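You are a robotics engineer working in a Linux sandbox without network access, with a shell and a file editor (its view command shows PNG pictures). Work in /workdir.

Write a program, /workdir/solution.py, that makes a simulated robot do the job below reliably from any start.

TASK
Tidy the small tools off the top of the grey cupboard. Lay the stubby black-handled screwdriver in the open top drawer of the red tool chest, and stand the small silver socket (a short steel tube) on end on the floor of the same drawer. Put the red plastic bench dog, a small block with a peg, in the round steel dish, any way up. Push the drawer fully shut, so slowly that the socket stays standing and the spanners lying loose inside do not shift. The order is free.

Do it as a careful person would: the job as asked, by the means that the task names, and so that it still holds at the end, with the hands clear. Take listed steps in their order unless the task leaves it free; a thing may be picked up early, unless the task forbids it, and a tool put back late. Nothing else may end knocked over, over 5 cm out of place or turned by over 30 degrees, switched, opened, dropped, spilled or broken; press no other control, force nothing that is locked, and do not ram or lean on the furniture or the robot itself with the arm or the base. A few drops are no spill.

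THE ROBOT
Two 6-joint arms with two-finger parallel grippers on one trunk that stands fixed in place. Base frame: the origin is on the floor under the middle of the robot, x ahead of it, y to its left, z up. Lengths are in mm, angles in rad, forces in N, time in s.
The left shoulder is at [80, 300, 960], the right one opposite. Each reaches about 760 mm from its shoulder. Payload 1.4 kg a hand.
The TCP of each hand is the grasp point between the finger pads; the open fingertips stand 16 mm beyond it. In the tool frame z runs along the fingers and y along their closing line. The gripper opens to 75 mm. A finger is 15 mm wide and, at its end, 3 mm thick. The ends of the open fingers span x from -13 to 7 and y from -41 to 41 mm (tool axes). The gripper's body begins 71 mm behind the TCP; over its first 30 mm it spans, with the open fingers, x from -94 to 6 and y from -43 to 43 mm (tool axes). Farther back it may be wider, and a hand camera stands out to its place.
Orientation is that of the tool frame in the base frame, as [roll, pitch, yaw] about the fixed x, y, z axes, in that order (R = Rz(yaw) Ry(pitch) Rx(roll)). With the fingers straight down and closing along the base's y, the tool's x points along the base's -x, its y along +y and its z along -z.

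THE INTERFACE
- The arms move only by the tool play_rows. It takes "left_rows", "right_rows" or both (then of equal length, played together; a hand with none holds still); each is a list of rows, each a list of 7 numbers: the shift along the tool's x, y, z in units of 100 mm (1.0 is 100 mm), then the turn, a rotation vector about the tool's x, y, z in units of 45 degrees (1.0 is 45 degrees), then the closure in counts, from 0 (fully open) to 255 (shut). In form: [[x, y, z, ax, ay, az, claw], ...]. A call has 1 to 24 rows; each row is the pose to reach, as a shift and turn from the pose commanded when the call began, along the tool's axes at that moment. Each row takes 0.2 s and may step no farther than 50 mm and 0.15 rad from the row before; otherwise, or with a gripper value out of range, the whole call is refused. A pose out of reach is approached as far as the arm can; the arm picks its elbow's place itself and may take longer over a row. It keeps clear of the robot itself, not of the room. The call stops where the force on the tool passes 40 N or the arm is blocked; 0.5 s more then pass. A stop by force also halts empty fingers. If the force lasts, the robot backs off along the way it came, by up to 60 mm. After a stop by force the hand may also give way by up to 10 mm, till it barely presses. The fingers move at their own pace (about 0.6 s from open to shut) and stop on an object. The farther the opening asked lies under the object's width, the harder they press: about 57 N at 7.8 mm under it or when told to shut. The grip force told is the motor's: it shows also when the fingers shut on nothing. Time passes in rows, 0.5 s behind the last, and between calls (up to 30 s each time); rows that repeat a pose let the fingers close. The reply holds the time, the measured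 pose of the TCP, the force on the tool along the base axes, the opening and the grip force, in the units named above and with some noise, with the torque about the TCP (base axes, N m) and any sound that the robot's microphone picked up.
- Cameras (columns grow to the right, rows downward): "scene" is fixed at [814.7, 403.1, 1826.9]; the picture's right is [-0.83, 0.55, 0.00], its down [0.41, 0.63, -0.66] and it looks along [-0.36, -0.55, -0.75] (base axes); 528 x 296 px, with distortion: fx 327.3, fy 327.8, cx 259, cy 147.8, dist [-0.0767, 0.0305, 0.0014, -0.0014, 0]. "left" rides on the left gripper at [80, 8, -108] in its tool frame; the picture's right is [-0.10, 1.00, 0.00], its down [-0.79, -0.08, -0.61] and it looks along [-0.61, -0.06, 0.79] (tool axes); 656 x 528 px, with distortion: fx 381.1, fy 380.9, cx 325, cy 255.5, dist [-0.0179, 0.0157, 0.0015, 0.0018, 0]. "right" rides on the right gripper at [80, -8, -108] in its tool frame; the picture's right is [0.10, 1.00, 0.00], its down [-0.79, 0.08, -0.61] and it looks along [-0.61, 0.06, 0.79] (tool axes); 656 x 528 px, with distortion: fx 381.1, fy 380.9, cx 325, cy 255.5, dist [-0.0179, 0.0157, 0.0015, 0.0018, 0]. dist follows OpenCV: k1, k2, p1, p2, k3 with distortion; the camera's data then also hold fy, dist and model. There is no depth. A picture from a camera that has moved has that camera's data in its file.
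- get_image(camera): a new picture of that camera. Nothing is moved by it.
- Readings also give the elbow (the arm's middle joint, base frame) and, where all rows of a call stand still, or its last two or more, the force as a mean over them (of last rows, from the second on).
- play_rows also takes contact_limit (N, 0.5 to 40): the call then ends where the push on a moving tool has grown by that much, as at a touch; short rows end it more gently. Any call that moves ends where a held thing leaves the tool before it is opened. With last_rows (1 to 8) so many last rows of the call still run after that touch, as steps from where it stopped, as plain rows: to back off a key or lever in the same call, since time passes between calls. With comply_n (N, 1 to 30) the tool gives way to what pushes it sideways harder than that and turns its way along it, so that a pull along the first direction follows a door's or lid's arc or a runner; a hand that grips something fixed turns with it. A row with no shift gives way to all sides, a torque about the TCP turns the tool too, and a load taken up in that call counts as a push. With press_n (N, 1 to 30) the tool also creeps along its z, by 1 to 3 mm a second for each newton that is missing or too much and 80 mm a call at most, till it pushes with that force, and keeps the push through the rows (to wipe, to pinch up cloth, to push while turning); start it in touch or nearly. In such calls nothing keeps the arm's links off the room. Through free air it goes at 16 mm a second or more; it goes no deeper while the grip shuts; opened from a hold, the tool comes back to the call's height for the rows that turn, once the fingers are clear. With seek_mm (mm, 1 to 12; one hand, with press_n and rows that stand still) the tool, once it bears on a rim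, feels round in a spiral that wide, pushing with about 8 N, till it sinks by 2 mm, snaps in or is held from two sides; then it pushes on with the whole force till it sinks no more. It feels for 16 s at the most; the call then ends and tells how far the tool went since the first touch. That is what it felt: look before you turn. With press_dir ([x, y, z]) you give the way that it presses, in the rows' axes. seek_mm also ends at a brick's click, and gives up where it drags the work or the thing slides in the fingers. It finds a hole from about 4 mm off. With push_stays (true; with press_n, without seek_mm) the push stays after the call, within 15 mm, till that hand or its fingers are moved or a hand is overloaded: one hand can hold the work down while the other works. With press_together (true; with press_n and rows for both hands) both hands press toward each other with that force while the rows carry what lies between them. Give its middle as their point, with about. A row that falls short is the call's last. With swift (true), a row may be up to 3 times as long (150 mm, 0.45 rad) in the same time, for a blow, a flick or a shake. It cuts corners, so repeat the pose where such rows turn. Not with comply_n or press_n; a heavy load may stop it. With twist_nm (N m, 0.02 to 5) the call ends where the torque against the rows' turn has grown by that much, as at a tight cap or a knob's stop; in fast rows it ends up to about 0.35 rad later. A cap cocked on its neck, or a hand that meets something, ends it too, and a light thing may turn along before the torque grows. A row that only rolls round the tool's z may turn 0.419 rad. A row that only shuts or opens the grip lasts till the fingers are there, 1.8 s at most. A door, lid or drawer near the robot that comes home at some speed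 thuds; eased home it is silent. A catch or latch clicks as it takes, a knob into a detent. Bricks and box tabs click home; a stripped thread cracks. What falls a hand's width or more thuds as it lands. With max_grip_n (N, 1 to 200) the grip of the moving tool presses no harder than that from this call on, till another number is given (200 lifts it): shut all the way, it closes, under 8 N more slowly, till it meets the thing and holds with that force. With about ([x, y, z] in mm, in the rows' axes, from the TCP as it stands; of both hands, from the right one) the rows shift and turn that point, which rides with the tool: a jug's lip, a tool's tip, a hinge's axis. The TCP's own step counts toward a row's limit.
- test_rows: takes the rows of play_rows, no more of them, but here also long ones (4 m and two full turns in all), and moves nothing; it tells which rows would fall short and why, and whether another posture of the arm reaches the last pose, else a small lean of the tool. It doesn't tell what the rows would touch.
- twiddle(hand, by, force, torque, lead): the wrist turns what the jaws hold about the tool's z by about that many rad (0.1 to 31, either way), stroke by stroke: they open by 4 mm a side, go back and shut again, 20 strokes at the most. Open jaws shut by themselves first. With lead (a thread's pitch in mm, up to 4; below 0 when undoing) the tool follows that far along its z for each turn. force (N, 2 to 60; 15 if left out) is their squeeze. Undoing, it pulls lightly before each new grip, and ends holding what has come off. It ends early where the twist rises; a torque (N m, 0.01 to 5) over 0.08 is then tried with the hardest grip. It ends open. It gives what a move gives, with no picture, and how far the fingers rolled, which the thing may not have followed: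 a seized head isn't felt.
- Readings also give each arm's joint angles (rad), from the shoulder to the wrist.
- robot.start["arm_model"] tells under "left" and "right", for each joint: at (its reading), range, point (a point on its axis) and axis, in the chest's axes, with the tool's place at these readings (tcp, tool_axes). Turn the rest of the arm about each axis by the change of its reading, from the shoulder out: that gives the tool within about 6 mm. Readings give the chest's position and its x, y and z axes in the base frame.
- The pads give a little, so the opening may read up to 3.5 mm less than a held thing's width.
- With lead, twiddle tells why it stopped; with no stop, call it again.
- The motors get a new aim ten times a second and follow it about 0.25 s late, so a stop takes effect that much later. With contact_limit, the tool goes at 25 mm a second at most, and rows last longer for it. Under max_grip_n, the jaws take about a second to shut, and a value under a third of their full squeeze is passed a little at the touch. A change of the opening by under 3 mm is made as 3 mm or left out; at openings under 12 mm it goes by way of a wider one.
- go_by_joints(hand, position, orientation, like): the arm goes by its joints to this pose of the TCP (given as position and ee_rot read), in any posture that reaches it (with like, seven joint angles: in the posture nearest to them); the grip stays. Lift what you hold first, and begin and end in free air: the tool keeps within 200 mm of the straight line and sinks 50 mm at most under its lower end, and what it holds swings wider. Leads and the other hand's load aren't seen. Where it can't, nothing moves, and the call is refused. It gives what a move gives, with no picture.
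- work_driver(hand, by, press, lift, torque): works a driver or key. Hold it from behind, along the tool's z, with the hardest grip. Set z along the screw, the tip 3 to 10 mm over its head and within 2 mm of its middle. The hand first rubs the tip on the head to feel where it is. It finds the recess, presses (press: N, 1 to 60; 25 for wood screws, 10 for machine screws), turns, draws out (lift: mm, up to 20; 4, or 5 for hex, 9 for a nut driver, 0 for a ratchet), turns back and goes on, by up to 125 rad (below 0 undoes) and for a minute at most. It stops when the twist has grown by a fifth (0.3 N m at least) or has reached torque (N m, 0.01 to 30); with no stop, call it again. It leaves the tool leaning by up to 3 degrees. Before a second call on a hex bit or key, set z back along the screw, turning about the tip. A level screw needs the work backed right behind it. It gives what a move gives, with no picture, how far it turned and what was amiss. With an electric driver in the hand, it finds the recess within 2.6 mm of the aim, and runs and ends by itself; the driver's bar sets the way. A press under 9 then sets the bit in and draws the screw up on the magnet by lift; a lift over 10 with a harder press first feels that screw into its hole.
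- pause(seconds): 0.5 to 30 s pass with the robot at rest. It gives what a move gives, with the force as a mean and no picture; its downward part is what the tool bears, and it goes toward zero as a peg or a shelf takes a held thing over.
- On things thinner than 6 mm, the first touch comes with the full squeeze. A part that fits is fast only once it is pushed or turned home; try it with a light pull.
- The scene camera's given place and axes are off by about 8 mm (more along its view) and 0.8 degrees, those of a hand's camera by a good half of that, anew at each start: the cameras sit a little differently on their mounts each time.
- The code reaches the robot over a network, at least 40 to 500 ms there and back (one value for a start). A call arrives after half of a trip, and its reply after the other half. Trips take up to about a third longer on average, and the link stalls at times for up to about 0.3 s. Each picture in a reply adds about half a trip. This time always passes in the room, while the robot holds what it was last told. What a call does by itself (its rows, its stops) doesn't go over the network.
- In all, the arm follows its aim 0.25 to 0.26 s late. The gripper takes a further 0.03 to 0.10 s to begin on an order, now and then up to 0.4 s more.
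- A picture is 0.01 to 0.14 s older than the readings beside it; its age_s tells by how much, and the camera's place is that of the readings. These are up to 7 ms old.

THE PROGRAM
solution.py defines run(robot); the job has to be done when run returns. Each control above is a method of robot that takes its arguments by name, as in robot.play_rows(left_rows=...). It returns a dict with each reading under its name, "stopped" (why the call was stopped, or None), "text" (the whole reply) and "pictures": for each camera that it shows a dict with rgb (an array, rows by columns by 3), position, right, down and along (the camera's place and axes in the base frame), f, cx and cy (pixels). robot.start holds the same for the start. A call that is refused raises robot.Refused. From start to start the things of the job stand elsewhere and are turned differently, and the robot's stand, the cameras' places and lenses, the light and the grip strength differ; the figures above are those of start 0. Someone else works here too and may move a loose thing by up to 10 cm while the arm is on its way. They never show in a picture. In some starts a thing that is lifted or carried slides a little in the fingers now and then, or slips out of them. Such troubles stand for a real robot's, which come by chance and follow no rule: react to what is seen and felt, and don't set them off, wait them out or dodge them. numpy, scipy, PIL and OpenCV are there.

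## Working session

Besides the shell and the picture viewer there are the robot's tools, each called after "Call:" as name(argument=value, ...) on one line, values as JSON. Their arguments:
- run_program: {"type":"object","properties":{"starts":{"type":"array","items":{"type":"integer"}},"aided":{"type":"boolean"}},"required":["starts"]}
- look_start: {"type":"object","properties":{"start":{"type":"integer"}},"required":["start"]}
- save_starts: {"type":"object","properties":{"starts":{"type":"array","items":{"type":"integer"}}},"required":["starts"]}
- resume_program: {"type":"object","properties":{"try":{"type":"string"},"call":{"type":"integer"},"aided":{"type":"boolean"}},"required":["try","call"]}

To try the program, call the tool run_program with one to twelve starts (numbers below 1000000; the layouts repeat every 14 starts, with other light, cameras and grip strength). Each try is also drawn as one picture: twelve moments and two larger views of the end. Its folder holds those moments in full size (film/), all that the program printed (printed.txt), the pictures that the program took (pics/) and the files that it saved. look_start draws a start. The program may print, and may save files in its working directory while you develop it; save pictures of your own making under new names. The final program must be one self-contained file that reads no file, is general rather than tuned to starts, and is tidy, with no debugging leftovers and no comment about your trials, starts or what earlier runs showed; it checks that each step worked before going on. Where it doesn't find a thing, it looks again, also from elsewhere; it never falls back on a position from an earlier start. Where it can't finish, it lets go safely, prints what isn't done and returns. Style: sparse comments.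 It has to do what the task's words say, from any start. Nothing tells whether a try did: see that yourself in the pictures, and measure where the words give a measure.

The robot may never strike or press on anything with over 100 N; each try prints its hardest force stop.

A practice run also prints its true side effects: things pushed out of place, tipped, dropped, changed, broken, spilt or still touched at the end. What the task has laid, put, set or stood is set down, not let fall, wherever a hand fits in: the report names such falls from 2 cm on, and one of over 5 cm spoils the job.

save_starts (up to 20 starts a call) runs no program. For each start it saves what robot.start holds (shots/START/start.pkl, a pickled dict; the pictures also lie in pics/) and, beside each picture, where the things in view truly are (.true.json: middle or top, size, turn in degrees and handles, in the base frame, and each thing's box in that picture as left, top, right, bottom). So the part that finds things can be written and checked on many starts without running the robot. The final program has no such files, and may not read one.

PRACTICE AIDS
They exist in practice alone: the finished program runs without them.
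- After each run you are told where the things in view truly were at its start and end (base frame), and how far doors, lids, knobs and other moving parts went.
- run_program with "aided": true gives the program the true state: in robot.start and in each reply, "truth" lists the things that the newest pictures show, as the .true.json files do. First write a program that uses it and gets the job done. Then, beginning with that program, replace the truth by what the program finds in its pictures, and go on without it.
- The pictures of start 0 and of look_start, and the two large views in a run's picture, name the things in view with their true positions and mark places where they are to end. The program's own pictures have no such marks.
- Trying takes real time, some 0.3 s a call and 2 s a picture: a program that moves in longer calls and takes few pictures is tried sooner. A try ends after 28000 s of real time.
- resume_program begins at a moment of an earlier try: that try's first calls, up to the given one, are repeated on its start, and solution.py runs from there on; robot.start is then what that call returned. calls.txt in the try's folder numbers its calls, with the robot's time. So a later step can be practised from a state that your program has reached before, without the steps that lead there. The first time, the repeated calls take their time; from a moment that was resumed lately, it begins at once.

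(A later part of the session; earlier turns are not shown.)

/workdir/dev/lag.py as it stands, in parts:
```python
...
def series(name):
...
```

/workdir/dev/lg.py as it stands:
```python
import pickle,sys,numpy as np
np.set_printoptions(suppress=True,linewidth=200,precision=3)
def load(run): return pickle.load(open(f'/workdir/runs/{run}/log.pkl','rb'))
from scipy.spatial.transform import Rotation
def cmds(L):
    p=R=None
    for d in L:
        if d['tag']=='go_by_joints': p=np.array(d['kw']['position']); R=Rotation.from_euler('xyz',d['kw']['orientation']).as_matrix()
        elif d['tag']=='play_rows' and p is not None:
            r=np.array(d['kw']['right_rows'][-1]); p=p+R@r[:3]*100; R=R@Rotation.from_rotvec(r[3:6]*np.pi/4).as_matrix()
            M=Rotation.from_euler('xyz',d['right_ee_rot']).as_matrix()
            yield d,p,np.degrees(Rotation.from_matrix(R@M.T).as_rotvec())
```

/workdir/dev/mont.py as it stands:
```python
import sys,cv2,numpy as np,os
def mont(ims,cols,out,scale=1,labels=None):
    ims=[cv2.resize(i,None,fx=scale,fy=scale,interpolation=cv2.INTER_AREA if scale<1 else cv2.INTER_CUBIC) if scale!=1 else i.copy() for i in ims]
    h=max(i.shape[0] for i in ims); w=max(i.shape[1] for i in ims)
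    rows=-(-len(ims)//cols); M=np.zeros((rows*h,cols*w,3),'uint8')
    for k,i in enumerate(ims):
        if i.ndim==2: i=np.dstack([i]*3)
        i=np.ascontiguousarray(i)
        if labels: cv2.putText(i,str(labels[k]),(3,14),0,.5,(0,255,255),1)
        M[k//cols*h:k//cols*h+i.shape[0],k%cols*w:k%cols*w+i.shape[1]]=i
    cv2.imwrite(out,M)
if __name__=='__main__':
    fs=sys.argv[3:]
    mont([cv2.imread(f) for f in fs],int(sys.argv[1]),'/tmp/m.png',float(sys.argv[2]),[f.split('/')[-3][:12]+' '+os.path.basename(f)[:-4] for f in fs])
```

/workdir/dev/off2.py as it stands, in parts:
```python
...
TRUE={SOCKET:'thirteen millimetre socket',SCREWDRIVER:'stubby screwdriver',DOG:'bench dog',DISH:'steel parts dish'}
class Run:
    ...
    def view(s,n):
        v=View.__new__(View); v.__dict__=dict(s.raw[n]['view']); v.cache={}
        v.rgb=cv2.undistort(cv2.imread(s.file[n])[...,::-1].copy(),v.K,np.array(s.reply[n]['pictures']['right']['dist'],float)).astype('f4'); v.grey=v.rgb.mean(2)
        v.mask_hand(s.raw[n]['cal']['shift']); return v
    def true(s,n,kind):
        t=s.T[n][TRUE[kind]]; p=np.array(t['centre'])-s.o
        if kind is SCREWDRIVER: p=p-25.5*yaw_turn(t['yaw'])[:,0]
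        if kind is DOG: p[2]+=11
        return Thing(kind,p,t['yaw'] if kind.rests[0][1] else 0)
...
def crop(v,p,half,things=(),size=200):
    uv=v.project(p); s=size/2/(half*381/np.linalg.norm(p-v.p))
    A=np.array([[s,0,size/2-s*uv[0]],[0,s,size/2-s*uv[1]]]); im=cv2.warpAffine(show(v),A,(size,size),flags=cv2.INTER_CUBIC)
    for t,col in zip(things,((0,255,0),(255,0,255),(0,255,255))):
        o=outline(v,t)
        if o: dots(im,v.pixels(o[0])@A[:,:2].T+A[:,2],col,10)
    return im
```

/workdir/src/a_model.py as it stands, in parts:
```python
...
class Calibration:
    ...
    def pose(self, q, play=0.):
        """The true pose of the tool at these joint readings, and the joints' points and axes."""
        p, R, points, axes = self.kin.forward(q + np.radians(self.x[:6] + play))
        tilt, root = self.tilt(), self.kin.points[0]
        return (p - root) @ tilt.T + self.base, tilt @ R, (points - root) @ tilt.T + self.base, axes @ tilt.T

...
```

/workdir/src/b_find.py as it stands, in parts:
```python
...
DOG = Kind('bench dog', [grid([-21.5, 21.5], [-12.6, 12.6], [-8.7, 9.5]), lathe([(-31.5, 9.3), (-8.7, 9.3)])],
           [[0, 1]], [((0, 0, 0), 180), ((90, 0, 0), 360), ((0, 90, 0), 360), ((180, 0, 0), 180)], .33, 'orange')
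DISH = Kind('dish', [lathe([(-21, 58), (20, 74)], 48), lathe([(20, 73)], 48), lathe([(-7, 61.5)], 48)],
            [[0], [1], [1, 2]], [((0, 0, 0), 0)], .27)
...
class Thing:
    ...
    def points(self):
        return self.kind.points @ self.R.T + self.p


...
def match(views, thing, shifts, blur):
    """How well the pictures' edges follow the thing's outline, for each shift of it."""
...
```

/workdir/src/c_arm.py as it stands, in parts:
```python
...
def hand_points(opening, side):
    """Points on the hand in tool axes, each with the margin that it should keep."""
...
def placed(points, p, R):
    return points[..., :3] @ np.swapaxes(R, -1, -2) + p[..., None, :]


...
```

Call:
run_program(starts=[6,22,7,11], aided=true)

```text
start 6: the program ran to its end; ended at 472 s after 218 calls; force stops 0; side effects: none; picture: runs/016_start6/film.png
truly, at the start (base frame, mm): thirteen millimetre socket middle [582.0, -147.0, 914.0], turned 15.0 degrees; top tool chest drawer inside top [459.0, -700.0, 852.0], turned -90.0 degrees; stubby screwdriver middle [646.0, -163.0, 916.0], turned 83.0 degrees; bench dog middle [756.0, -67.0, 920.0], turned -156.0 degrees; steel parts dish middle [659.0, 75.0, 921.0], turned 93.0 degrees; top tool chest drawer middle [369.0, -700.0, 872.0], slid to 250.0 (shut 0.0, open 375.0); ten millimetre spanner middle [329.0, -499.0, 855.0], turned -5.0 degrees; measuring jug middle [688.0, 290.0, 972.0], turned -120.0 degrees; twelve millimetre spanner middle [409.0, -650.0, 856.0], turned -179.0 degrees; left cupboard door middle [507.0, 245.0, 470.0], turned to 0.0 degrees (shut 0.0, open 105.0); fourteen millimetre spanner middle [409.0, -735.0, 856.0], turned -180.0 degrees; motor oil bottle middle [828.0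, 350.0, 1011.0], turned -90.0 degrees
truly, at the end (base frame, mm): thirteen millimetre socket middle [431.0, -591.0, 866.0], turned -46.0 degrees; top tool chest drawer inside top [500.0, -700.0, 852.0], turned -90.0 degrees; stubby screwdriver middle [450.0, -554.0, 869.0], turned -40.0 degrees; bench dog middle [788.0, -19.0, 917.0], turned -145.0 degrees; steel parts dish middle [659.0, 75.0, 921.0], turned 93.0 degrees; top tool chest drawer middle [410.0, -700.0, 872.0], slid to 209.4 (shut 0.0, open 375.0); ten millimetre spanner middle [370.0, -499.0, 855.0], turned -5.0 degrees; twelve millimetre spanner middle [450.0, -650.0, 856.0], turned -179.0 degrees; measuring jug middle [688.0, 290.0, 972.0], turned -120.0 degrees; fourteen millimetre spanner middle [450.0, -735.0, 856.0], turned -180.0 degrees; seventeen millimetre spanner middle [450.0, -820.0, 857.0], turned 178.0 degrees; shop towel middle [677.0, -551.0, 961.0], its own corners [[814.0, -396.0, 961.0], [533.0, -413.0, 961.0], [545.0, -697.0, 962.0], [826.0, -680.0, 961.0]], 100% lying open; eight millimetre spanner middle [630.0, -700.0, 855.0], turned 180.0 degrees; left cupboard door middle [507.0, 245.0, 470.0], turned to 0.0 degrees (shut 0.0, open 105.0); motor oil bottle middle [828.0, 350.0, 1011.0], turned -90.0 degrees
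truly, parts that move: top tool chest drawer slides from 0 (shut) to 375 (open) mm: 250 at the start, -0 to 250 on the way, 209.4 at the end; left cupboard door turns from 0 (shut) to 105 (open) degrees: 0 at the start, 0 to 0 on the way, 0 at the end; bottom right parts cabinet drawer slides from 0 (shut) to 125 (open) mm: 0 at the start, 0 to 0 on the way, 0 at the end; bottom third parts cabinet drawer slides from 0 (shut) to 125 (open) mm: 0 at the start, 0 to 0 on the way, 0 at the end; bottom second parts cabinet drawer slides from 0 (shut) to 125 (open) mm: 0 at the start, 0 to 0 on the way, 0 at the end; third right parts cabinet drawer slides from 0 (shut) to 125 (open) mm: 0 at the start, 0 to 0 on the way, 0 at the end; third third parts cabinet drawer slides from 0 (shut) to 125 (open) mm: 0 at the start, 0 to 0 on the way, 0 at the end; third second parts cabinet drawer slides from 0 (shut) to 125 (open) mm: 0 at the start, 0 to 0 on the way, 0 at the end
Not done: the bench dog is out of reach
reopen grip 25.9 thirteen [431.0, -591.0, 866.0] -46.0 0; stubby s [450.0, -554.0, 869.0] -40.0 0; ten mill [370.0, -499.0, 855.0] -5.0 1;

start 22: the program ran to its end; ended at 444 s after 235 calls; force stops 0; side effects: none; picture: runs/016_start22/film.png
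truly, at the start (base frame, mm): thirteen millimetre socket middle [521.0, -280.0, 914.0], turned -87.0 degrees; top tool chest drawer inside top [409.0, -750.0, 852.0], turned -90.0 degrees; stubby screwdriver middle [650.0, -274.0, 916.0], turned -129.0 degrees; bench dog middle [594.0, -65.0, 920.0], turned 13.0 degrees; steel parts dish middle [555.0, 111.0, 921.0], turned 90.0 degrees; top tool chest drawer middle [319.0, -750.0, 872.0], slid to 250.0 (shut 0.0, open 375.0); ten millimetre spanner middle [310.0, -537.0, 855.0], turned -70.0 degrees; ten millimetre socket middle [529.0, -530.0, 773.0], turned -180.0 degrees; measuring jug middle [588.0, 320.0, 972.0], turned -120.0 degrees; shop towel middle [627.0, -601.0, 961.0], its own corners [[764.0, -446.0, 961.0], [483.0, -463.0, 961.0], [495.0, -747.0, 962.0], [776.0, -730.0, 961.0]], 100% lying open; twelve millimetre spanner middle [359.0, -700.0, 856.0], turned -179.0 degrees; right cupboard door middle [457.0, -155.0, 470.0], turned to 0.0 degrees (shut 0.0, open 105.0)
truly, at the end (base frame, mm): thirteen millimetre socket middle [402.0, -507.0, 866.0], turned -155.0 degrees; top tool chest drawer inside top [456.0, -750.0, 852.0], turned -90.0 degrees; stubby screwdriver middle [315.0, -602.0, 869.0], turned 97.0 degrees; bench dog middle [557.0, 111.0, 935.0], turned 41.0 degrees; steel parts dish middle [555.0, 111.0, 921.0], turned 90.0 degrees; top tool chest drawer middle [366.0, -750.0, 872.0], slid to 203.5 (shut 0.0, open 375.0); ten millimetre spanner middle [357.0, -537.0, 855.0], turned -70.0 degrees; twelve millimetre spanner middle [405.0, -700.0, 856.0], turned -179.0 degrees; measuring jug middle [588.0, 320.0, 972.0], turned -120.0 degrees; fourteen millimetre spanner middle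 [405.0, -785.0, 856.0], turned -180.0 degrees; shop towel middle [627.0, -601.0, 961.0], its own corners [[764.0, -446.0, 961.0], [483.0, -463.0, 961.0], [495.0, -747.0, 962.0], [776.0, -730.0, 961.0]], 100% lying open; seventeen millimetre spanner middle [405.0, -870.0, 857.0], turned 178.0 degrees; second tool chest drawer middle [569.0, -750.0, 779.0], slid to 0.0 (shut 0.0, open 375.0)
truly, parts that move: top tool chest drawer slides from 0 (shut) to 375 (open) mm: 250 at the start, -0 to 250 on the way, 203.5 at the end; right cupboard door turns from 0 (shut) to 105 (open) degrees: 0 at the start, 0 to 0 on the way, 0 at the end; bottom right parts cabinet drawer slides from 0 (shut) to 125 (open) mm: 0 at the start, 0 to 0 on the way, 0 at the end; bottom third parts cabinet drawer slides from 0 (shut) to 125 (open) mm: 0 at the start, 0 to 0 on the way, 0 at the end; bottom second parts cabinet drawer slides from 0 (shut) to 125 (open) mm: 0 at the start, 0 to 0 on the way, 0 at the end; second tool chest drawer slides from 0 (shut) to 375 (open) mm: 0 at the start, 0 to 0 on the way, 0 at the end; third right parts cabinet drawer slides from 0 (shut) to 125 (open) mm: 0 at the start, 0 to 0 on the way, 0 at the end; third third parts cabinet drawer slides from 0 (shut) to 125 (open) mm: 0 at the start, 0 to 0 on the way, 0 at the end
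reopen grip 24.7 thirteen [402.0, -507.0, 866.0] -155.0 0; stubby s [315.0, -602.0, 869.0] 97.0 0; ten mill [357.0, -537.0, 855.0] -70.0 1;

start 7: the program ran to its end; ended at 403 s after 196 calls; force stops 0; side effects: none; picture: runs/016_start7/film.png
truly, at the start (base frame, mm): top tool chest drawer inside top [409.0, -750.0, 852.0], turned -90.0 degrees; stubby screwdriver middle [529.0, -273.0, 916.0], turned 109.0 degrees; bench dog middle [661.0, -65.0, 920.0], turned -49.0 degrees; steel parts dish middle [544.0, 59.0, 921.0], turned -99.0 degrees; top tool chest drawer middle [319.0, -750.0, 872.0], slid to 250.0 (shut 0.0, open 375.0); ten millimetre spanner middle [340.0, -597.0, 855.0], turned 22.0 degrees; measuring jug middle [588.0, 277.0, 972.0], turned -120.0 degrees; shop towel middle [627.0, -601.0, 961.0], its own corners [[764.0, -446.0, 961.0], [483.0, -463.0, 961.0], [495.0, -747.0, 962.0], [776.0, -730.0, 961.0]], 100% lying open; twelve millimetre spanner middle [359.0, -700.0, 856.0], turned -179.0 degrees; right cupboard door middle [457.0, -155.0, 470.0], turned to 0.0 degrees (shut 0.0, open 105.0)
truly, at the end (base frame, mm): thirteen millimetre socket middle [412.0, -631.0, 866.0], turned -137.0 degrees; top tool chest drawer inside top [452.0, -750.0, 852.0], turned -90.0 degrees; stubby screwdriver middle [375.0, -512.0, 869.0], turned 168.0 degrees; bench dog middle [546.0, 63.0, 935.0], turned -49.0 degrees; steel parts dish middle [544.0, 59.0, 921.0], turned -99.0 degrees; top tool chest drawer middle [362.0, -750.0, 872.0], slid to 207.5 (shut 0.0, open 375.0); ten millimetre spanner middle [383.0, -597.0, 855.0], turned 22.0 degrees; twelve millimetre spanner middle [401.0, -700.0, 856.0], turned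 -179.0 degrees; measuring jug middle [588.0, 277.0, 972.0], turned -120.0 degrees; fourteen millimetre spanner middle [401.0, -785.0, 856.0], turned -180.0 degrees; shop towel middle [627.0, -601.0, 961.0], its own corners [[764.0, -446.0, 961.0], [483.0, -463.0, 961.0], [495.0, -747.0, 962.0], [776.0, -730.0, 961.0]], 100% lying open; seventeen millimetre spanner middle [401.0, -870.0, 857.0], turned 178.0 degrees
truly, parts that move: top tool chest drawer slides from 0 (shut) to 375 (open) mm: 250 at the start, -0 to 250 on the way, 207.5 at the end; right cupboard door turns from 0 (shut) to 105 (open) degrees: 0 at the start, 0 to 0 on the way, 0 at the end; bottom right parts cabinet drawer slides from 0 (shut) to 125 (open) mm: 0 at the start, 0 to 0 on the way, 0 at the end; bottom third parts cabinet drawer slides from 0 (shut) to 125 (open) mm: 0 at the start, 0 to 0 on the way, 0 at the end; second tool chest drawer slides from 0 (shut) to 375 (open) mm: 0 at the start, 0 to 0 on the way, 0 at the end; third right parts cabinet drawer slides from 0 (shut) to 125 (open) mm: 0 at the start, 0 to 0 on the way, 0 at the end; bottom second parts cabinet drawer slides from 0 (shut) to 125 (open) mm: 0 at the start, 0 to 0 on the way, 0 at the end; third third parts cabinet drawer slides from 0 (shut) to 125 (open) mm: 0 at the start, 0 to 0 on the way, 0 at the end
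reopen grip 26.7 thirteen [412.0, -631.0, 866.0] -137.0 0; stubby s [375.0, -512.0, 869.0] 168.0 0; ten mill [383.0, -597.0, 855.0] 22.0 1;

start 11: the program ran to its end; ended at 461 s after 203 calls; force stops 0; side effects: none; picture: runs/016_start11/film.png
truly, at the start (base frame, mm): thirteen millimetre socket middle [518.0, -101.0, 914.0], turned 41.0 degrees; top tool chest drawer inside top [459.0, -700.0, 852.0], turned -90.0 degrees; stubby screwdriver middle [525.0, -261.0, 916.0], turned -80.0 degrees; bench dog middle [579.0, -45.0, 920.0], turned -112.0 degrees; steel parts dish middle [632.0, 109.0, 921.0], turned -30.0 degrees; top tool chest drawer middle [369.0, -700.0, 872.0], slid to 250.0 (shut 0.0, open 375.0); ten millimetre spanner middle [325.0, -538.0, 855.0], turned 115.0 degrees; measuring jug middle [638.0, 349.0, 972.0], turned -120.0 degrees; twelve millimetre spanner middle [409.0, -650.0, 856.0], turned -179.0 degrees; left cupboard door middle [507.0, 245.0, 470.0], turned to 0.0 degrees (shut 0.0, open 105.0); motor oil bottle middle [828.0, 350.0, 1011.0], turned -90.0 degrees; fourteen millimetre spanner middle [409.0, -735.0, 856.0], turned -180.0 degrees
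truly, at the end (base frame, mm): thirteen millimetre socket middle [436.0, -544.0, 866.0], turned -20.0 degrees; top tool chest drawer inside top [500.0, -700.0, 852.0], turned -90.0 degrees; stubby screwdriver middle [439.0, -457.0, 869.0], turned 13.0 degrees; bench dog middle [627.0, 100.0, 935.0], turned -144.0 degrees; steel parts dish middle [632.0, 109.0, 921.0], turned -30.0 degrees; top tool chest drawer middle [410.0, -700.0, 872.0], slid to 209.4 (shut 0.0, open 375.0); ten millimetre spanner middle [366.0, -538.0, 855.0], turned 115.0 degrees; measuring jug middle [638.0, 349.0, 972.0], turned -120.0 degrees; twelve millimetre spanner middle [450.0, -650.0, 856.0], turned -179.0 degrees; fourteen millimetre spanner middle [450.0, -735.0, 856.0], turned -180.0 degrees; seventeen millimetre spanner middle [450.0, -820.0, 857.0], turned 178.0 degrees; shop towel middle [677.0, -551.0, 961.0], its own corners [[814.0, -396.0, 961.0], [533.0, -413.0, 961.0], [545.0, -697.0, 962.0], [826.0, -680.0, 961.0]], 100% lying open; eight millimetre spanner middle [630.0, -700.0, 855.0], turned 180.0 degrees; left cupboard door middle [507.0, 245.0, 470.0], turned to 0.0 degrees (shut 0.0, open 105.0); motor oil bottle middle [828.0, 350.0, 1011.0], turned -90.0 degrees
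truly, parts that move: top tool chest drawer slides from 0 (shut) to 375 (open) mm: 250 at the start, 0 to 250 on the way, 209.4 at the end; left cupboard door turns from 0 (shut) to 105 (open) degrees: 0 at the start, 0 to 0 on the way, 0 at the end; bottom right parts cabinet drawer slides from 0 (shut) to 125 (open) mm: 0 at the start, 0 to 0 on the way, 0 at the end; bottom third parts cabinet drawer slides from 0 (shut) to 125 (open) mm: 0 at the start, 0 to 0 on the way, 0 at the end; third right parts cabinet drawer slides from 0 (shut) to 125 (open) mm: 0 at the start, 0 to 0 on the way, 0 at the end; bottom second parts cabinet drawer slides from 0 (shut) to 125 (open) mm: 0 at the start, 0 to 0 on the way, 0 at the end; third third parts cabinet drawer slides from 0 (shut) to 125 (open) mm: 0 at the start, 0 to 0 on the way, 0 at the end; bottom left parts cabinet drawer slides from 0 (shut) to 125 (open) mm: 0 at the start, 0 to 0 on the way, 0 at the end
reopen grip 26.4 thirteen [436.0, -544.0, 866.0] -20.0 0; stubby s [439.0, -457.0, 869.0] 13.0 0; ten mill [366.0, -538.0, 855.0] 115.0 1;
```

```bash
cd /workdir && cat > dev/n.sh <<'E'
# notes of a try, without the routine lines
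grep -v "\] push\|\] down\|travel\|destination\|\] pose" /workdir/runs/$1/notes.txt | sed 's/ cpu[0-9]*//; s/  */ /g; s/screwdriver/sd/; s/bench dog/dog/; s/ tilt 0$//' | awk -v a=${2:-0} -v b=${3:-9999} '{n=substr($1,2)+0; if(n>=a&&n<=b) print}' | cut -c1-${4:-130}
E
sh dev/n.sh 016_start6 16 150
```

```text
[16 26s] found dish 0.47 [653.3 19.2 923.6] yaw 0 rest 0 err [-5.7 -5.8 2.6]
[16 26s] found dog 0.64 [ 751.9 -119. 932.7] yaw 24 rest 0 err [-4.1 -2. 1.7]
[16 26s] found sd 0.61 [ 639.7 -239. 917.1] yaw 84 rest 0 err [-3.7 -0.7 -1.4]
[16 26s] found socket 0.65 [ 581. -197.7 914. ] yaw 0 rest 0 err [-1. -0.7 0. ]
[18 47s] found sd 0.53 [ 642. -239.1 920.9] yaw 82 rest 0 err [-0.5 -0.9 2.5]
[18 47s] grasp sd True 5.71 34.3 64.3 [ 0.5 0.13 -0.86] [ 2.41 -0.8 3.6 ] skew -16
[21 72s] track sd 0.64 [ 644.1 -237.6 921.4] yaw 82 rest 0 err [1.7 0.5 3. ]
[24 75s] track sd 0.65 [ 644. -237.6 922. ] yaw 82 rest 0 err [1.5 0.5 3.6]
[24 75s] miss 36 [ 2.21 -0.48 36.57]
[26 77s] track sd 0.63 [ 643.2 -235. 921.4] yaw 82 rest 0 err [0.7 3.1 3. ]
[26 77s] miss 20 [ 1.33 -2.55 24.31]
[28 79s] track sd 0.63 [ 643.9 -235.2 922. ] yaw 82 rest 0 err [1.5 3. 3.6]
[28 79s] miss 8 [0.13 0.96 6.48]
[30 80s] track sd 0.61 [ 643.6 -234.4 921.8] yaw 82 rest 0 err [1.1 3.7 3.3]
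[30 80s] miss 0 [-1.54 -0.86 4.13]
[32 82s] track sd 0.62 [ 643.2 -235. 921.4] yaw 82 rest 0 err [0.7 3.2 2.9]
[32 82s] miss 0 [-1.9 -1.23 3.18]
[33 84s] gripped 37.0
[34 86s] lifted 37.0 [-3.36 2.45 29.42]
[38 104s] arrived 35.4
[55 131s] found sd 0.53 [ 546.1 -270. 919.3] yaw 315 rest 0 err [-5. -1.9 0.9]
[55 131s] grasp sd True 0.8 34.3 64.3 [-0.41 0. -0.91] [-2.61 0. 3.48] skew 0
[57 141s] track sd 0.61 [ 548.8 -266.8 917.8] yaw 315 rest 0 err [-2.2 1.2 -0.6]
[60 145s] track sd 0.61 [ 549.2 -266.3 917.8] yaw 315 rest 0 err [-1.9 1.7 -0.7]
[60 145s] miss 36 [-0.15 0.36 39.29]
[62 147s] track sd 0.61 [ 548.4 -269.1 917.8] yaw 315 rest 0 err [-2.6 -1. -0.6]
[62 147s] miss 20 [-2.39 -3.02 20.45]
[64 149s] track sd 0.58 [ 548.9 -269.4 918.8] yaw 315 rest 0 err [-2.1 -1.4 0.3]
[64 149s] miss 8 [-0.8 -0.19 7.95]
[66 150s] track sd 0.58 [ 548.6 -269.2 918.1] yaw 315 rest 0 err [-2.4 -1.1 -0.3]
[66 150s] miss 0 [ 2.63 -0.06 2.69]
[68 152s] track sd 0.58 [ 548.7 -268.9 917.9] yaw 315 rest 0 err [-2.4 -0.8 -0.6]
[68 152s] miss 0 [0.98 0.36 0.69]
[69 154s] gripped 34.6
[70 156s] lifted 34.6 [-2.68 -0.74 35.74]
[72 165s] arrived 34.0
[88 186s] found sd 0.31 [ 384.3 -611.1 868.7] yaw 324 rest 0 err [-1.2 -1. -2.7]
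[88 186s] found sd 0.34 [ 379.8 -741.9 869.7] yaw 343 rest 0 err [ -1.9 -124.3 -1.8]
[90 194s] found sd 0.34 [ 380.1 -611.4 869.4] yaw 327 rest 0 err [-4.6 -0.3 -2. ]
[90 194s] found sd 0.34 [ 305.5 -563.1 868.9] yaw 5 rest 0 err [-75.2 64.1 -2.6]
[93 213s] found dish 0.37 [657.2 26.4 924.8] yaw 0 rest 0 err [-1.8 1.4 3.8]
[93 213s] found dish 0.37 [657.2 26.4 924.8] yaw 0 rest 0 err [-1.8 1.4 3.8]
[95 216s] found dog 0.60 [ 761.4 -115.4 933. ] yaw 27 rest 0 err [5.4 1.6 2. ]
[95 216s] grasp dog True 13.63 27 57 [-0.77 -0.5 -0.39] [-1.31 -1.09 21.68] skew -30
[97 233s] track dog 0.20 [750.1 -98.7 935. ] yaw 27 rest 0 err [-37.9 -29.7 7. ] tilt 61
[99 237s] found dog 0.52 [761.2 -89.6 922.9] yaw 31 rest 2 err [-36.2 -26.3 5.9] tilt 61
[99 237s] FAILED the dog is out of reach
[101 248s] found socket 0.57 [ 582. -198.2 912.8] yaw 0 rest 0 err [-0. -1.2 -1.2]
[101 248s] grasp socket True 0.44 18 48 [-0.5 0. -0.87] [ 4. -0. 8.93] skew 0
[103 252s] track socket 0.63 [ 581.9 -197. 913.9] yaw 0 rest 0 err [-0.1 -0. -0.1]
[106 256s] track socket 0.60 [ 581.5 -196.8 913.7] yaw 0 rest 0 err [-0.5 0.2 -0.3]
[106 256s] miss 36 [-2.79 0.44 36.47]
[108 257s] track socket 0.56 [ 581.4 -195.7 913.8] yaw 0 rest 0 err [-0.6 1.3 -0.2]
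[108 257s] miss 20 [ 0.5 1.14 19.81]
[110 259s] track socket 0.56 [ 581.2 -195.1 913.8] yaw 0 rest 0 err [-0.8 1.9 -0.2]
[110 259s] miss 8 [-0.74 0.53 7.76]
[112 261s] track socket 0.56 [ 583. -194.5 913.2] yaw 0 rest 0 err [ 1. 2.5 -0.8]
[112 261s] miss 0 [-2.35 0.44 0.87]
[113 263s] gripped 15.9
[114 265s] lifted 15.9 [ 2.27 1.28 38.08]
[116 275s] arrived 15.9
[131 295s] found socket 0.49 [ 389.1 -641.1 866.8] yaw 0 rest 0 err [-0.9 -0.1 0.8]
[134 305s] found dish 0.39 [656. 25.1 923.4] yaw 0 rest 0 err [-3. 0.1 2.4]
[134 305s] found dish 0.39 [656. 25.1 923.4] yaw 0 rest 0 err [-3. 0.1 2.4]
[136 309s] found dog 0.49 [796.4 -70.1 921.5] yaw 219 rest 2 err [17. 5.8 4.5] tilt 61
[136 309s] FAILED the dog is out of reach
```

```bash
cd /workdir && python3 - <<'E'
import sys; sys.path.insert(0,'dev')
from off2 import *
r=Run('016_start6')
for n in (93,95,97,99,134,136): print(n, r.T[n]['bench dog'], r.reply[n]['right_position'], r.reply[n]['right_ee_rot'])
print(r.reply[96]['text'][-300:], r.reply[96]['right_force'])
ims=[cv2.imread(glob.glob(f'runs/016_start6/found{n:03d}_{k}*')[0]) for n,k in ((88,'scre'),(90,'scre'),(95,'benc'),(97,'benc'),(99,'benc'),(136,'benc'))]
mont(ims,3,'/tmp/m.png',.7,[88,90,95,97,99,136])
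E
```

```text
Traceback (most recent call last):
  File "<stdin>", line 4, in <module>
KeyError: 'right_position'
```

View /tmp/m.png

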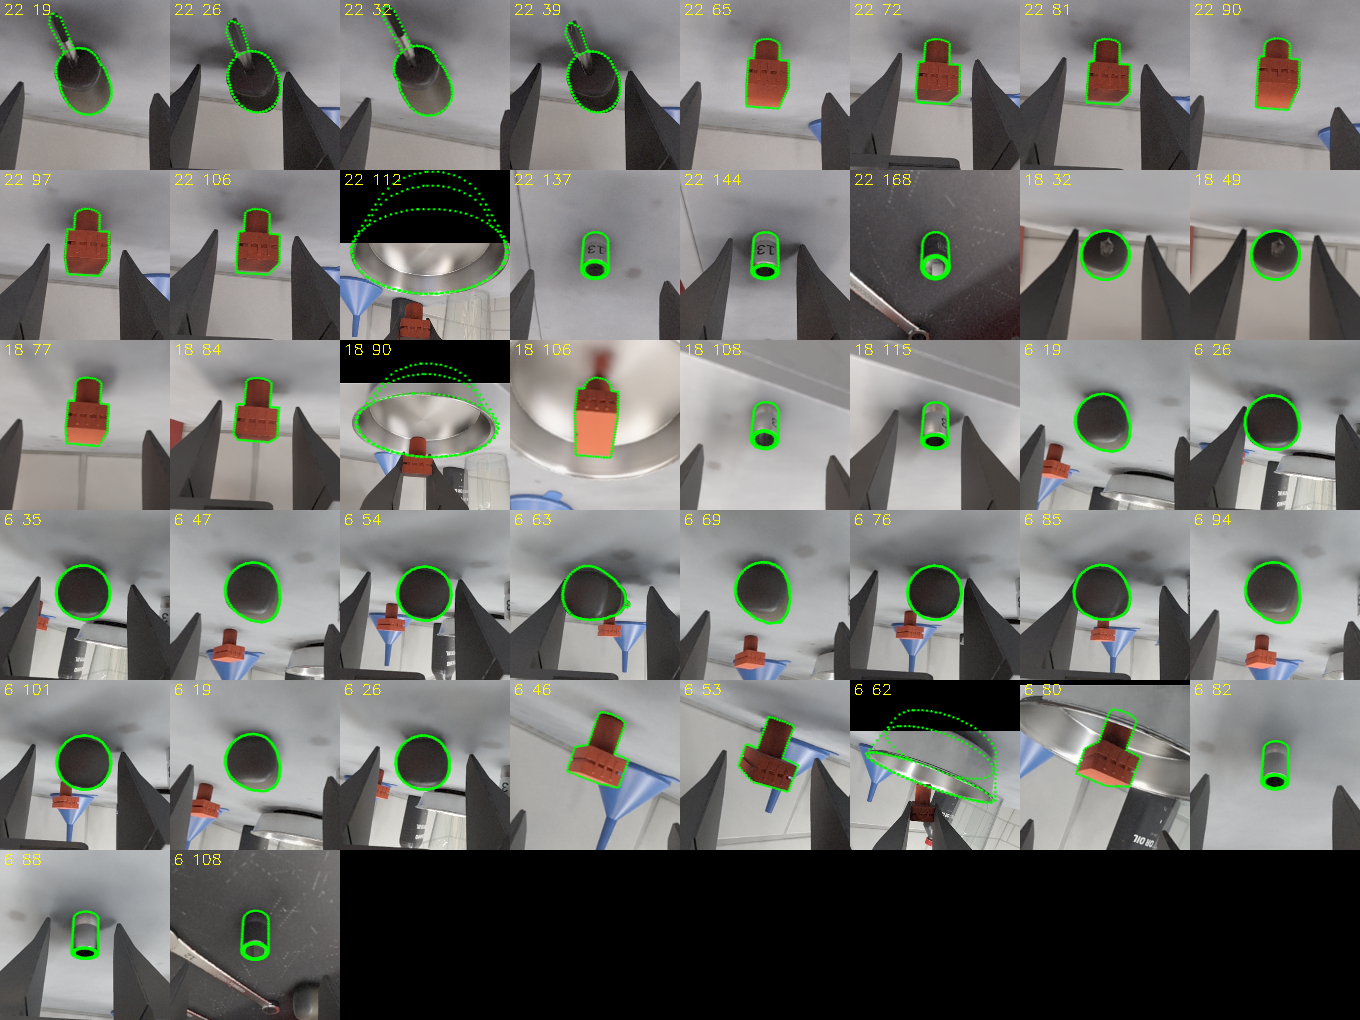

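```bash
cd /workdir && python3 - <<'E'
import sys; sys.path.insert(0,'dev')
from off2 import *
r=Run('016_start6')
for n in (95,97,136): t=r.T[n]['bench dog']; print(n, {k:t[k] for k in t if k in('centre','yaw','tilt','size')})
for n in (94,96): print(r.reply[n]['right_position'], r.reply[n]['right_ee_rot'], r.reply[n]['right_force'])
ims=[cv2.imread(glob.glob(f'runs/016_start6/found{n:03d}_{k}*')[0]) for n,k in ((88,'scre'),(90,'scre'),(95,'benc'),(97,'benc'),(99,'benc'),(136,'benc'))]
mont(ims,3,'/tmp/m.png',.65,[88,90,95,97,99,136])
E
grep -n "travel" runs/016_start6/notes.txt | sed -n '8,14p'
```

```text
95 {'centre': [756.0, -67.0, 920.0], 'size': [44.0, 27.0, 41.0], 'yaw': -156.0, 'tilt': 0}
97 {'centre': [788.0, -19.0, 917.0], 'size': [44.0, 27.0, 41.0], 'yaw': -145.0, 'tilt': 61}
136 {'centre': [788.0, -19.0, 917.0], 'size': [44.0, 27.0, 41.0], 'yaw': -145.0, 'tilt': 61}
[649.3, -105.1, 1010.2] [3.138, 0.872, -2.812] [-14.0, -4.0, -4.1]
[712.5, -94.1, 960.1] [-2.257, 0.876, -1.644] [-0.2, 0.0, 1.6]
59:[70 156s cpu49] travel 1025 12.7
66:[86 184s cpu49] travel 1000 16.0
69:[88 186s cpu54] travel 1000 16.0
72:[90 194s cpu64] travel 1000 16.0
75:[93 213s cpu65] travel 1000 16.0
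80:[95 216s cpu78] travel 975 1.0
82:[97 233s cpu78] travel 1000 1.0
```

View /tmp/m.png

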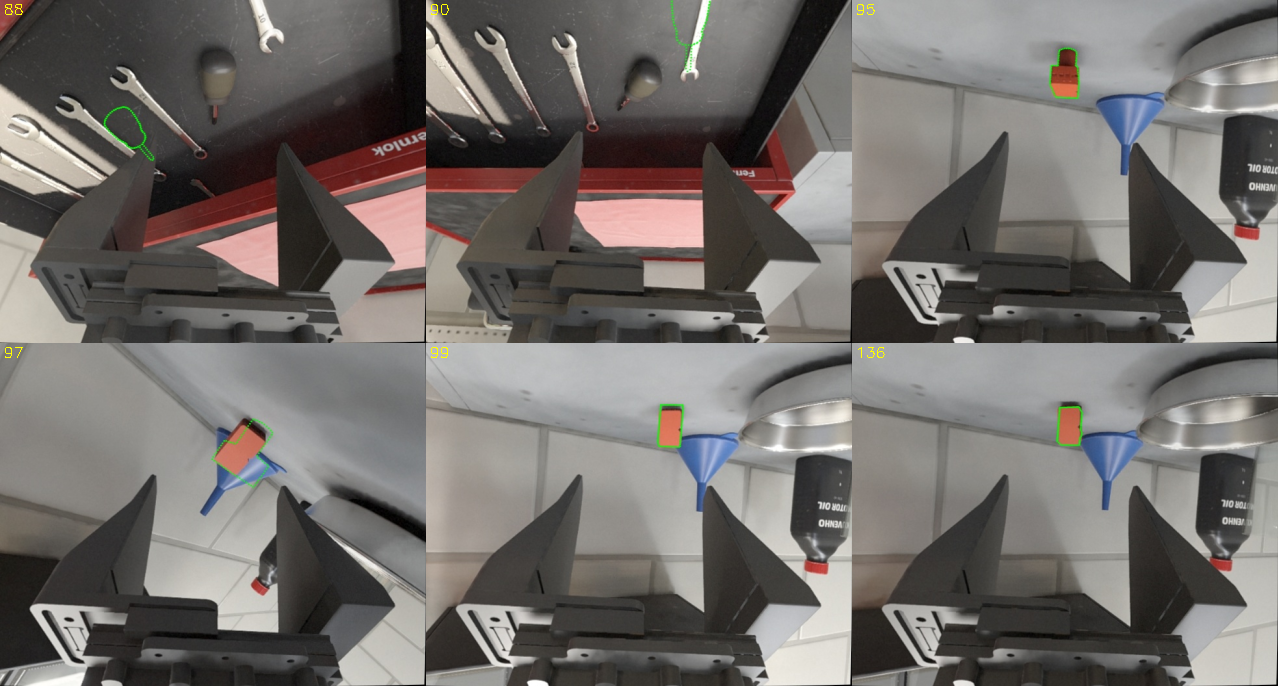

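```bash
cd /workdir && python3 - <<'E'
import sys; sys.path.insert(0,'dev')
from off2 import *
import lag
r=Run('016_start6'); S={s['n']:s for s in lag.series('016_start6') if s}
cal=r.cal(97); dog=r.true(95,DOG); tree=cKDTree(dog.points()); H=hand_points(75,'right')
for q in S[96]['aims'].tolist()+[S[96]['q']]:
    p,R=cal.pose(np.array(q))[:2]; print(p.round(), round(tree.query(placed(H,p,R))[0].min(),1), end='; ')
print()
import os
for d in sorted(glob.glob('runs/0*/log.pkl')):
    L=pickle.load(open(d,'rb')); last={}; grip=0; pos=None
    for e in L:
        if 'right_position' in e: pos=e['right_position']; op=e['right_opening']
        for t in e.get('truth',[]):
            if t['name'] in TRUE.values():
                c=np.array(t['centre'])
                if t['name'] in last and np.linalg.norm(c-last[t['name']][0])>15 and last[t['name']][2] and 'right_opening' not in t and not grip:
                    print(d[5:-8],t['name'][:9],last[t['name']][1],'->',e.get('n'),last[t['name']][0],c-last[t['name']][0],'tilt',t.get('tilt'),'tcp',np.round(last[t['name']][3]),np.round(pos))
                last[t['name']]=(c,e.get('n'),(t['name'] not in last) or (last[t['name']][2] and np.linalg.norm(c-last[t['name']][0])<15),pos)
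        if pos is not None and 'right_opening' in e:
            for k,v in last.items():
                if np.linalg.norm(v[0]-pos)<45 and op<45: last[k]=(v[0],v[1],False,v[3])
E
```

```text
[ 649. -153. 1012.] 103.1; [ 654. -152. 1009.] 97.5; [ 661. -151. 1003.] 88.4; [ 670. -149.  997.] 77.8; [ 679. -148.  990.] 66.7; [ 688. -146.  983.] 55.8; [ 696. -145.  978.] 46.5; [ 702. -144.  973.] 39.6; [ 705. -144.  970.] 35.1; [ 705. -144.  957.] 34.9; [ 705. -144.  953.] 33.9; [ 705. -144.  953.] 33.9; [ 705. -141.  965.] 34.7; 
006_start18 thirteen  None -> None [ 522. -270.  914.] [  4. -78.   0.] tilt 1 tcp [ 462. -274. 1023.] [ 495. -273.  980.]
006_start22 bench dog None -> None [593. -65. 920.] [-70.   5.   0.] tilt 53 tcp [569. -77. 986.] [569. -77. 986.]
006_start23 bench dog None -> None [635.  54. 920.] [ 69. -79.  -6.] tilt 90 tcp [614.  40. 990.] [ 437.  -69. 1076.]
015_start18 stubby sc 17 -> 18 [ 681. -341.  916.] [100.  -7.   0.] tilt 0 tcp [ 552. -448. 1023.] [ 665. -338.  939.]
016_start22 thirteen  127 -> 128 [ 521. -280.  914.] [ 81. -19.   0.] tilt 0 tcp [ 477. -282. 1037.] [ 509. -280.  966.]
016_start6 bench dog 95 -> 96 [756. -67. 920.] [32. 48. -3.] tilt 61 tcp [ 649. -105. 1010.] [712. -94. 960.]
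```

```bash
cd /workdir && ls shots | tr '\n' ' '; python3 - <<'E'
import json,glob,numpy as np
rng=np.random.default_rng(0); P={}
for s in range(14):
    T={}
    for f in glob.glob(f'shots/{s}/pics/*.true.json')+glob.glob(f'shots/{s}/*.true.json'):
        d=json.load(open(f)); d=d if isinstance(d,list) else d.get('things',d)
        for t in d: T[t['name']]=t
    h=T['top tool chest drawer']['handles'][0]; o=np.array([h[0]-206,h[1]+750])
    out=[]
    for k in ('bench dog','stubby screwdriver','thirteen millimetre socket','steel parts dish'):
        if k in T:
            p=np.array(T[k]['centre'][:2]); out.append(f"{k[:5]} {p-o} r={np.linalg.norm(p-[60,-300]):.0f}/{np.linalg.norm(p-[60,300]):.0f}")
            a=rng.uniform(0,6.283,4000); q=p+rng.uniform(55,105,4000)[:,None]*np.c_[np.cos(a),np.sin(a)]
            q=q[((q-o)[:,0]>510)&((q-o)[:,1]>-345)]
            if k!='steel parts dish': q=q[np.linalg.norm(q-T['steel parts dish']['centre'][:2],axis=1)>95]
            P.setdefault(k,[]).append([np.mean(np.linalg.norm(q-[60,-300],axis=1)>r) for r in (640,670,700,730,760)])
    print(s,o,' | '.join(out))
for k in P: print(k,np.mean(P[k],0).round(2))
E
```

```text
0 1 10 11 12 13 2 3 4 5 6 7 8 9 0 [0. 0.] bench [ 522. -202.] r=472/682 | stubb [ 676. -233.] r=620/815 | thirt [ 519. -277.] r=460/737 | steel [587. -10.] r=602/611
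1 [ 0. 50.] bench [ 573. -102.] r=570/622 | stubb [ 648. -313.] r=589/814 | steel [607.  47.] r=676/583
2 [ 0. 50.] bench [697. -85.] r=690/720 | stubb [ 663. -266.] r=609/794 | thirt [ 511. -201.] r=475/638 | steel [624.  30.] r=680/605
3 [-50.  50.] bench [605. -72.] r=568/591 | stubb [ 709. -263.] r=605/789 | thirt [ 564. -332.] r=454/738 | steel [587.  78.] r=641/507
4 [  0. -50.] bench [ 661. -167.] r=607/793 | stubb [ 681. -291.] r=622/892 | thirt [ 522. -220.] r=463/734 | steel [569. -25.] r=557/632
5 [-50.   0.] bench [549. -65.] r=498/571 | stubb [676. -98.] r=601/692 | thirt [ 519. -327.] r=410/749 | steel [624.  83.] r=641/558
6 [ 0. 50.] bench [ 756. -117.] r=734/787 | stubb [ 646. -213.] r=602/747 | thirt [ 582. -197.] r=544/687 | steel [659.  25.] r=707/640
7 [-50.   0.] bench [711. -65.] r=645/703 | stubb [ 579. -273.] r=470/740 | steel [594.  59.] r=603/541
8 [-50.   0.] bench [644. -65.] r=583/647 | stubb [ 700. -274.] r=591/823 | thirt [ 571. -280.] r=461/741 | steel [605. 111.] r=643/530
9 [-50.  50.] bench [685.   4.] r=675/625 | stubb [ 539. -301.] r=432/698 | steel [566.  88.] r=632/484
10 [0. 0.] bench [701. -44.] r=690/727 | stubb [ 695. -252.] r=637/841 | thirt [ 601. -107.] r=574/677 | steel [634. 114.] r=708/603
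11 [ 0. 50.] bench [579. -95.] r=578/623 | stubb [ 525. -311.] r=467/729 | thirt [ 518. -151.] r=499/609 | steel [632.  59.] r=703/603
12 [-50.   0.] bench [683. -99.] r=607/698 | stubb [ 658. -247.] r=551/774 | thirt [ 595. -147.] r=509/660 | steel [568.  99.] r=607/500
13 [50. 50.] bench [ 613. -126.] r=643/711 | stubb [ 649. -268.] r=644/823 | thirt [ 557. -239.] r=558/734 | steel [611.  15.] r=703/645
bench dog [0.4  0.28 0.2  0.12 0.06]
stubby screwdriver [0.3  0.17 0.05 0.01 0.  ]
thirteen millimetre socket [0.03 0.   0.   0.   0.  ]
steel parts dish [0.6  0.43 0.29 0.17 0.08]
```

```bash
cd /workdir && cat > dev/sum.py <<'E'
import sys,re
for run in sys.argv[1:]:
    out=[]; miss=None; nm=0; tr=[]; downs=[]
    for l in open(f'/workdir/runs/{run}/notes.txt'):
        m=re.match(r'\[(\d+) (\d+)s cpu(\d+)\] (.*)',l)
        if not m: continue
        n,s=int(m[1]),re.sub(r' +',' ',m[4]).replace('screwdriver','sd').replace('bench dog','dog').replace('[ ','[').replace(' ]',']').replace(' tilt 0','').replace(' rest 0','').replace(' yaw 0','')
        s=re.sub(r'(-?\d\d\d)\.\d*',r'\1',s); w=s.split()[0]
        if w=='miss': miss=s; nm+=1
        elif w=='track': tr.append(s.split()[2] if 'dish' not in s else 'dish'+s.split()[2])
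        elif w=='down': downs.append(s)
        elif w=='gripped': out.append(f'{n} grip {s.split()[1]} tr {tr[0]}..{min(tr)} x{nm} {miss[7:]}'); nm=0; tr=[]
        elif w=='lifted': out[-1]+=' lift '+s.split()[1]
        elif w=='arrived': out[-1]+=' arr '+s.split()[1]
        elif w in('found','grasp','FAILED','STOP','TEXT','handle','drag') and (n>16 or 'found' not in s or float(s.split()[2] if len(s.split())>2 else 0)<.4):
            if tr: out.append('tr '+' '.join(tr)); tr=[]; nm=0
            if downs: out.append(f'down x{len(downs)} '+downs[-1][5:].split(']')[0]+']'); downs=[]
            if w=='grasp': s=' '.join(s.split()[:5])+' lean %.0f '%(__import__('math').degrees(__import__('math').acos(-float(s.split(']')[0].split()[-1]))))+s[s.index('skew'):]
            out.append(f'{n} '+s[:90].replace('found ',''))
        elif w=='located': out.append('loc '+' '.join(x[:5] for x in s.split()[1:4]))
        elif w=='end': out.append(f'end {n} {m[2]}s cpu{m[3]}')
    print('##',run,' | '.join(out))
E
python3 dev/sum.py 016_start22 016_start7 016_start11
```

```text
## 016_start22 loc 0.344 107 275 | 16 dish 0.39 [601 105 924] err [-3.3 -5.1 3.6] | 18 sd 0.52 [711 -254 918] yaw 229 err [-5.4 0.1 -0.3] | 18 grasp sd True 2.9 34.3 lean 48 skew -15 | 30 grip 38.2 tr 0.49..0.45 x4 [1.5 -0.18 -1.18] lift 38.2 arr 38.2 | down x6 [1.5 1.2 -1.7] | 49 sd 0.53 [598 -179 917] yaw 198 err [-3.8 -1. -0.6] | 49 grasp sd True 0.89 34.3 lean 22 skew 0 | 63 grip 35.1 tr 0.57..0.46 x5 [0.64 1.38 0.18] lift 35.1 arr 35.1 | down x5 [-0.7 -1.5 0.5] | 82 sd 0.33 [322 -628 868] yaw 97 err [0.2 -1.4 -2.8] | 82 sd 0.36 [331 -540 869] yaw 300 err [25.4 39.6 -2.4] | 85 dish 0.35 [608 119 918] err [3.3 8.1 -2.7] | 85 dish 0.35 [608 119 918] err [3.3 8.1 -2.7] | 87 dog 0.62 [650 -63.9 932] yaw 11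 err [6.3 1.1 1.5] | 87 grasp dog True 0.98 27 lean 42 skew 0 | 101 grip 27.0 tr 0.58..0.49 x5 [-0.99 -1.1 -0.13] lift 27.0 arr 27.0 | tr dish0.26 | 106 dish 0.31 [602 108 918] err [-2.4 -2.3 -2.6] | 106 dish 0.31 [603 109 918] err [-1.7 -1.6 -2.7] | 108 dish 0.29 [603 108 918] err [-2. -2.2 -2.4] | 108 dish 0.29 [602 108 918] err [-2.4 -2.7 -2.2] arr 27.0 | down x5 [0.4 2.4 -3.3] | 125 dog 0.53 [602 106 946] yaw 41 err [-4.8 -5. 0.8] | 127 socket 0.54 [569 -280 914] err [-1.6 -0.5 0.4] | 127 grasp socket True 0.05 18 lean 14 skew 0 | tr 0.06 | 131 socket 0.24 [530 -315 906] yaw 273 rest 1 err [-121 -16.2 -7.1] | 131 socket 0.53 [652 -298 913] err [-0. 0.5 -0.5] | 131 grasp socket True 0.42 18 lean 30 skew 0 | 143 grip 18.2 tr 0.56..0.52 x4 [1. 1.87 0.02] lift 17.9 arr 16.1 | down x3 [1.5 -2. 5.5] | 160 socket 0.56 [404 -505 867] err [-0.3 1.8 1.1] | 180 handle 26.3 | 189 TEXT heard: click | end 199 379s cpu66
## 016_start7 loc 0.362 103 279 | 18 sd 0.55 [585 -296 919] yaw 110 err [-2.3 0.2 0.7] | 18 grasp sd True 0.93 34.3 lean 24 skew 0 | 30 grip 35.3 tr 0.50..0.47 x4 [-1.83 1.01 2.48] lift 35.3 arr 35.3 | down x5 [-0.7 0.2 -0.4] | 49 sd 0.42 [405 -514 870] yaw 168 err [-2.8 2.6 -0.6] | 52 dish 0.38 [595 67.8 920] err [1. 8.8 -0.3] | 52 dish 0.38 [595 67.8 920] err [1. 8.8 -0.3] | 54 dog 0.67 [718 -63.1 932] yaw 132 err [7.5 1.9 1.9] | 54 grasp dog True 2.71 43 lean 54 skew 0 | 66 grip 44.1 tr 0.65..0.63 x4 [2.08 0.52 -0.08] lift 44.1 arr 44.1 | tr dish0.32 | down x5 [-0.3 1.1 2.3] | 84 dog 0.60 [596 64.8 944] yaw 130 err [0.8 1.8 -1.5] | 86 socket 0.50 [537 -102 914] err [-0.5 -1.6 0.5] | 86 grasp socket True 0.03 18 lean 14 skew 0 | 98 grip 18.1 tr 0.43..0.40 x4 [-2.43 1.98 0.75] lift 18.1 arr 16.0 | down x8 [1.1 -0.9 -1.] | 120 socket 0.50 [417 -632 866] err [-1.1 -1.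 0.8] | 141 handle 26.5 | 149 TEXT heard: click | end 160 332s cpu50
## 016_start11 loc 0.368 124 236 | 18 sd 0.49 [518 -285 917] yaw 277 err [-3.1 -0.1 -0.7] | 18 grasp sd True 0.4 34.3 lean 8 skew -1 | 30 grip 36.4 tr 0.51..0.43 x4 [0.14 -1.37 1.7] lift 36.1 arr 36.1 | down x4 [0.4 -1.6 3.1] | 48 sd 0.44 [370 -512 870] yaw 14 err [-3.3 1. -1.] | 51 dish 0.41 [637 54.3 923] err [5.4 -4.7 2.7] | 53 dog 0.66 [582 -94.5 928] yaw 68 err [3.3 0.5 -2.6] | 53 grasp dog True 2.37 27 lean 52 skew -7 | 65 grip 27.0 tr 0.54..0.52 x4 [1.73 2.36 -0.77] lift 27.0 arr 27.0 | tr dish0.16 | 70 dish 0.36 [628 60.9 923] err [-3.8 1.9 2.2] | 70 dish 0.35 [628 61.9 922] err [-3.1 2.9 1.7] arr 27.0 | down x2 [2.4 -1. 1.8] | 84 dog 0.56 [640 49.1 945] yaw 38 err [13.3 -0.9 -0.6] | 86 socket 0.57 [523 -151 908] yaw 24 rest 1 err [5. -0.6 -5.4] | 86 grasp socket True 6.86 18 lean 60 skew 0 | tr 0.16 | 90 socket 0.56 [522 -150 908] yaw 26 rest 1 err [4.9 0.6 -5.6] | 90 grasp socket True 7.16 18 lean 60 skew 0 | tr 0.15 | 94 socket 0.58 [518 -152 912] err [0.6 -1.3 -1.1] | 94 grasp socket True 0.23 18 lean 22 skew 0 | 108 grip 18.0 tr 0.62..0.52 x5 [-0.57 0.32 -1.98] lift 17.8 arr 17.8 | down x5 [0.1 -0.1 -0.2] | 127 socket 0.52 [394 -593 867] err [-1. 0.1 1.8] | 147 handle 26.1 | 155 TEXT heard: click | end 166 391s cpu105
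```

```bash
cd /workdir && python3 - <<'E'
import sys; sys.path.insert(0,'dev')
from off2 import *
ims=[];labs=[]
for name,ns in (('016_start22',(4,85,106)),('016_start7',(6,52)),('016_start11',(51,68,70)),('016_start6',(93,))):
    r=Run(name)
    for n in ns:
        n=min(r.raw,key=lambda k:abs(k-n)); v=r.view(n); T=r.true(n,DISH); ims.append(crop(v,T.p,95,[T] if len(ims)%2 else [],400)); labs.append(f'{name[9:]} {n}')
print(r.T[0]['steel parts dish'])
mont(ims,3,'/tmp/m.png',1,labs)
E
```

```text
{'name': 'steel parts dish', 'centre': [659.0, 75.0, 921.0], 'size': [150.0, 146.0, 42.0], 'yaw': 93.0, 'tilt': 0, 'foot_top_z': [900.0, 942.0]}
```

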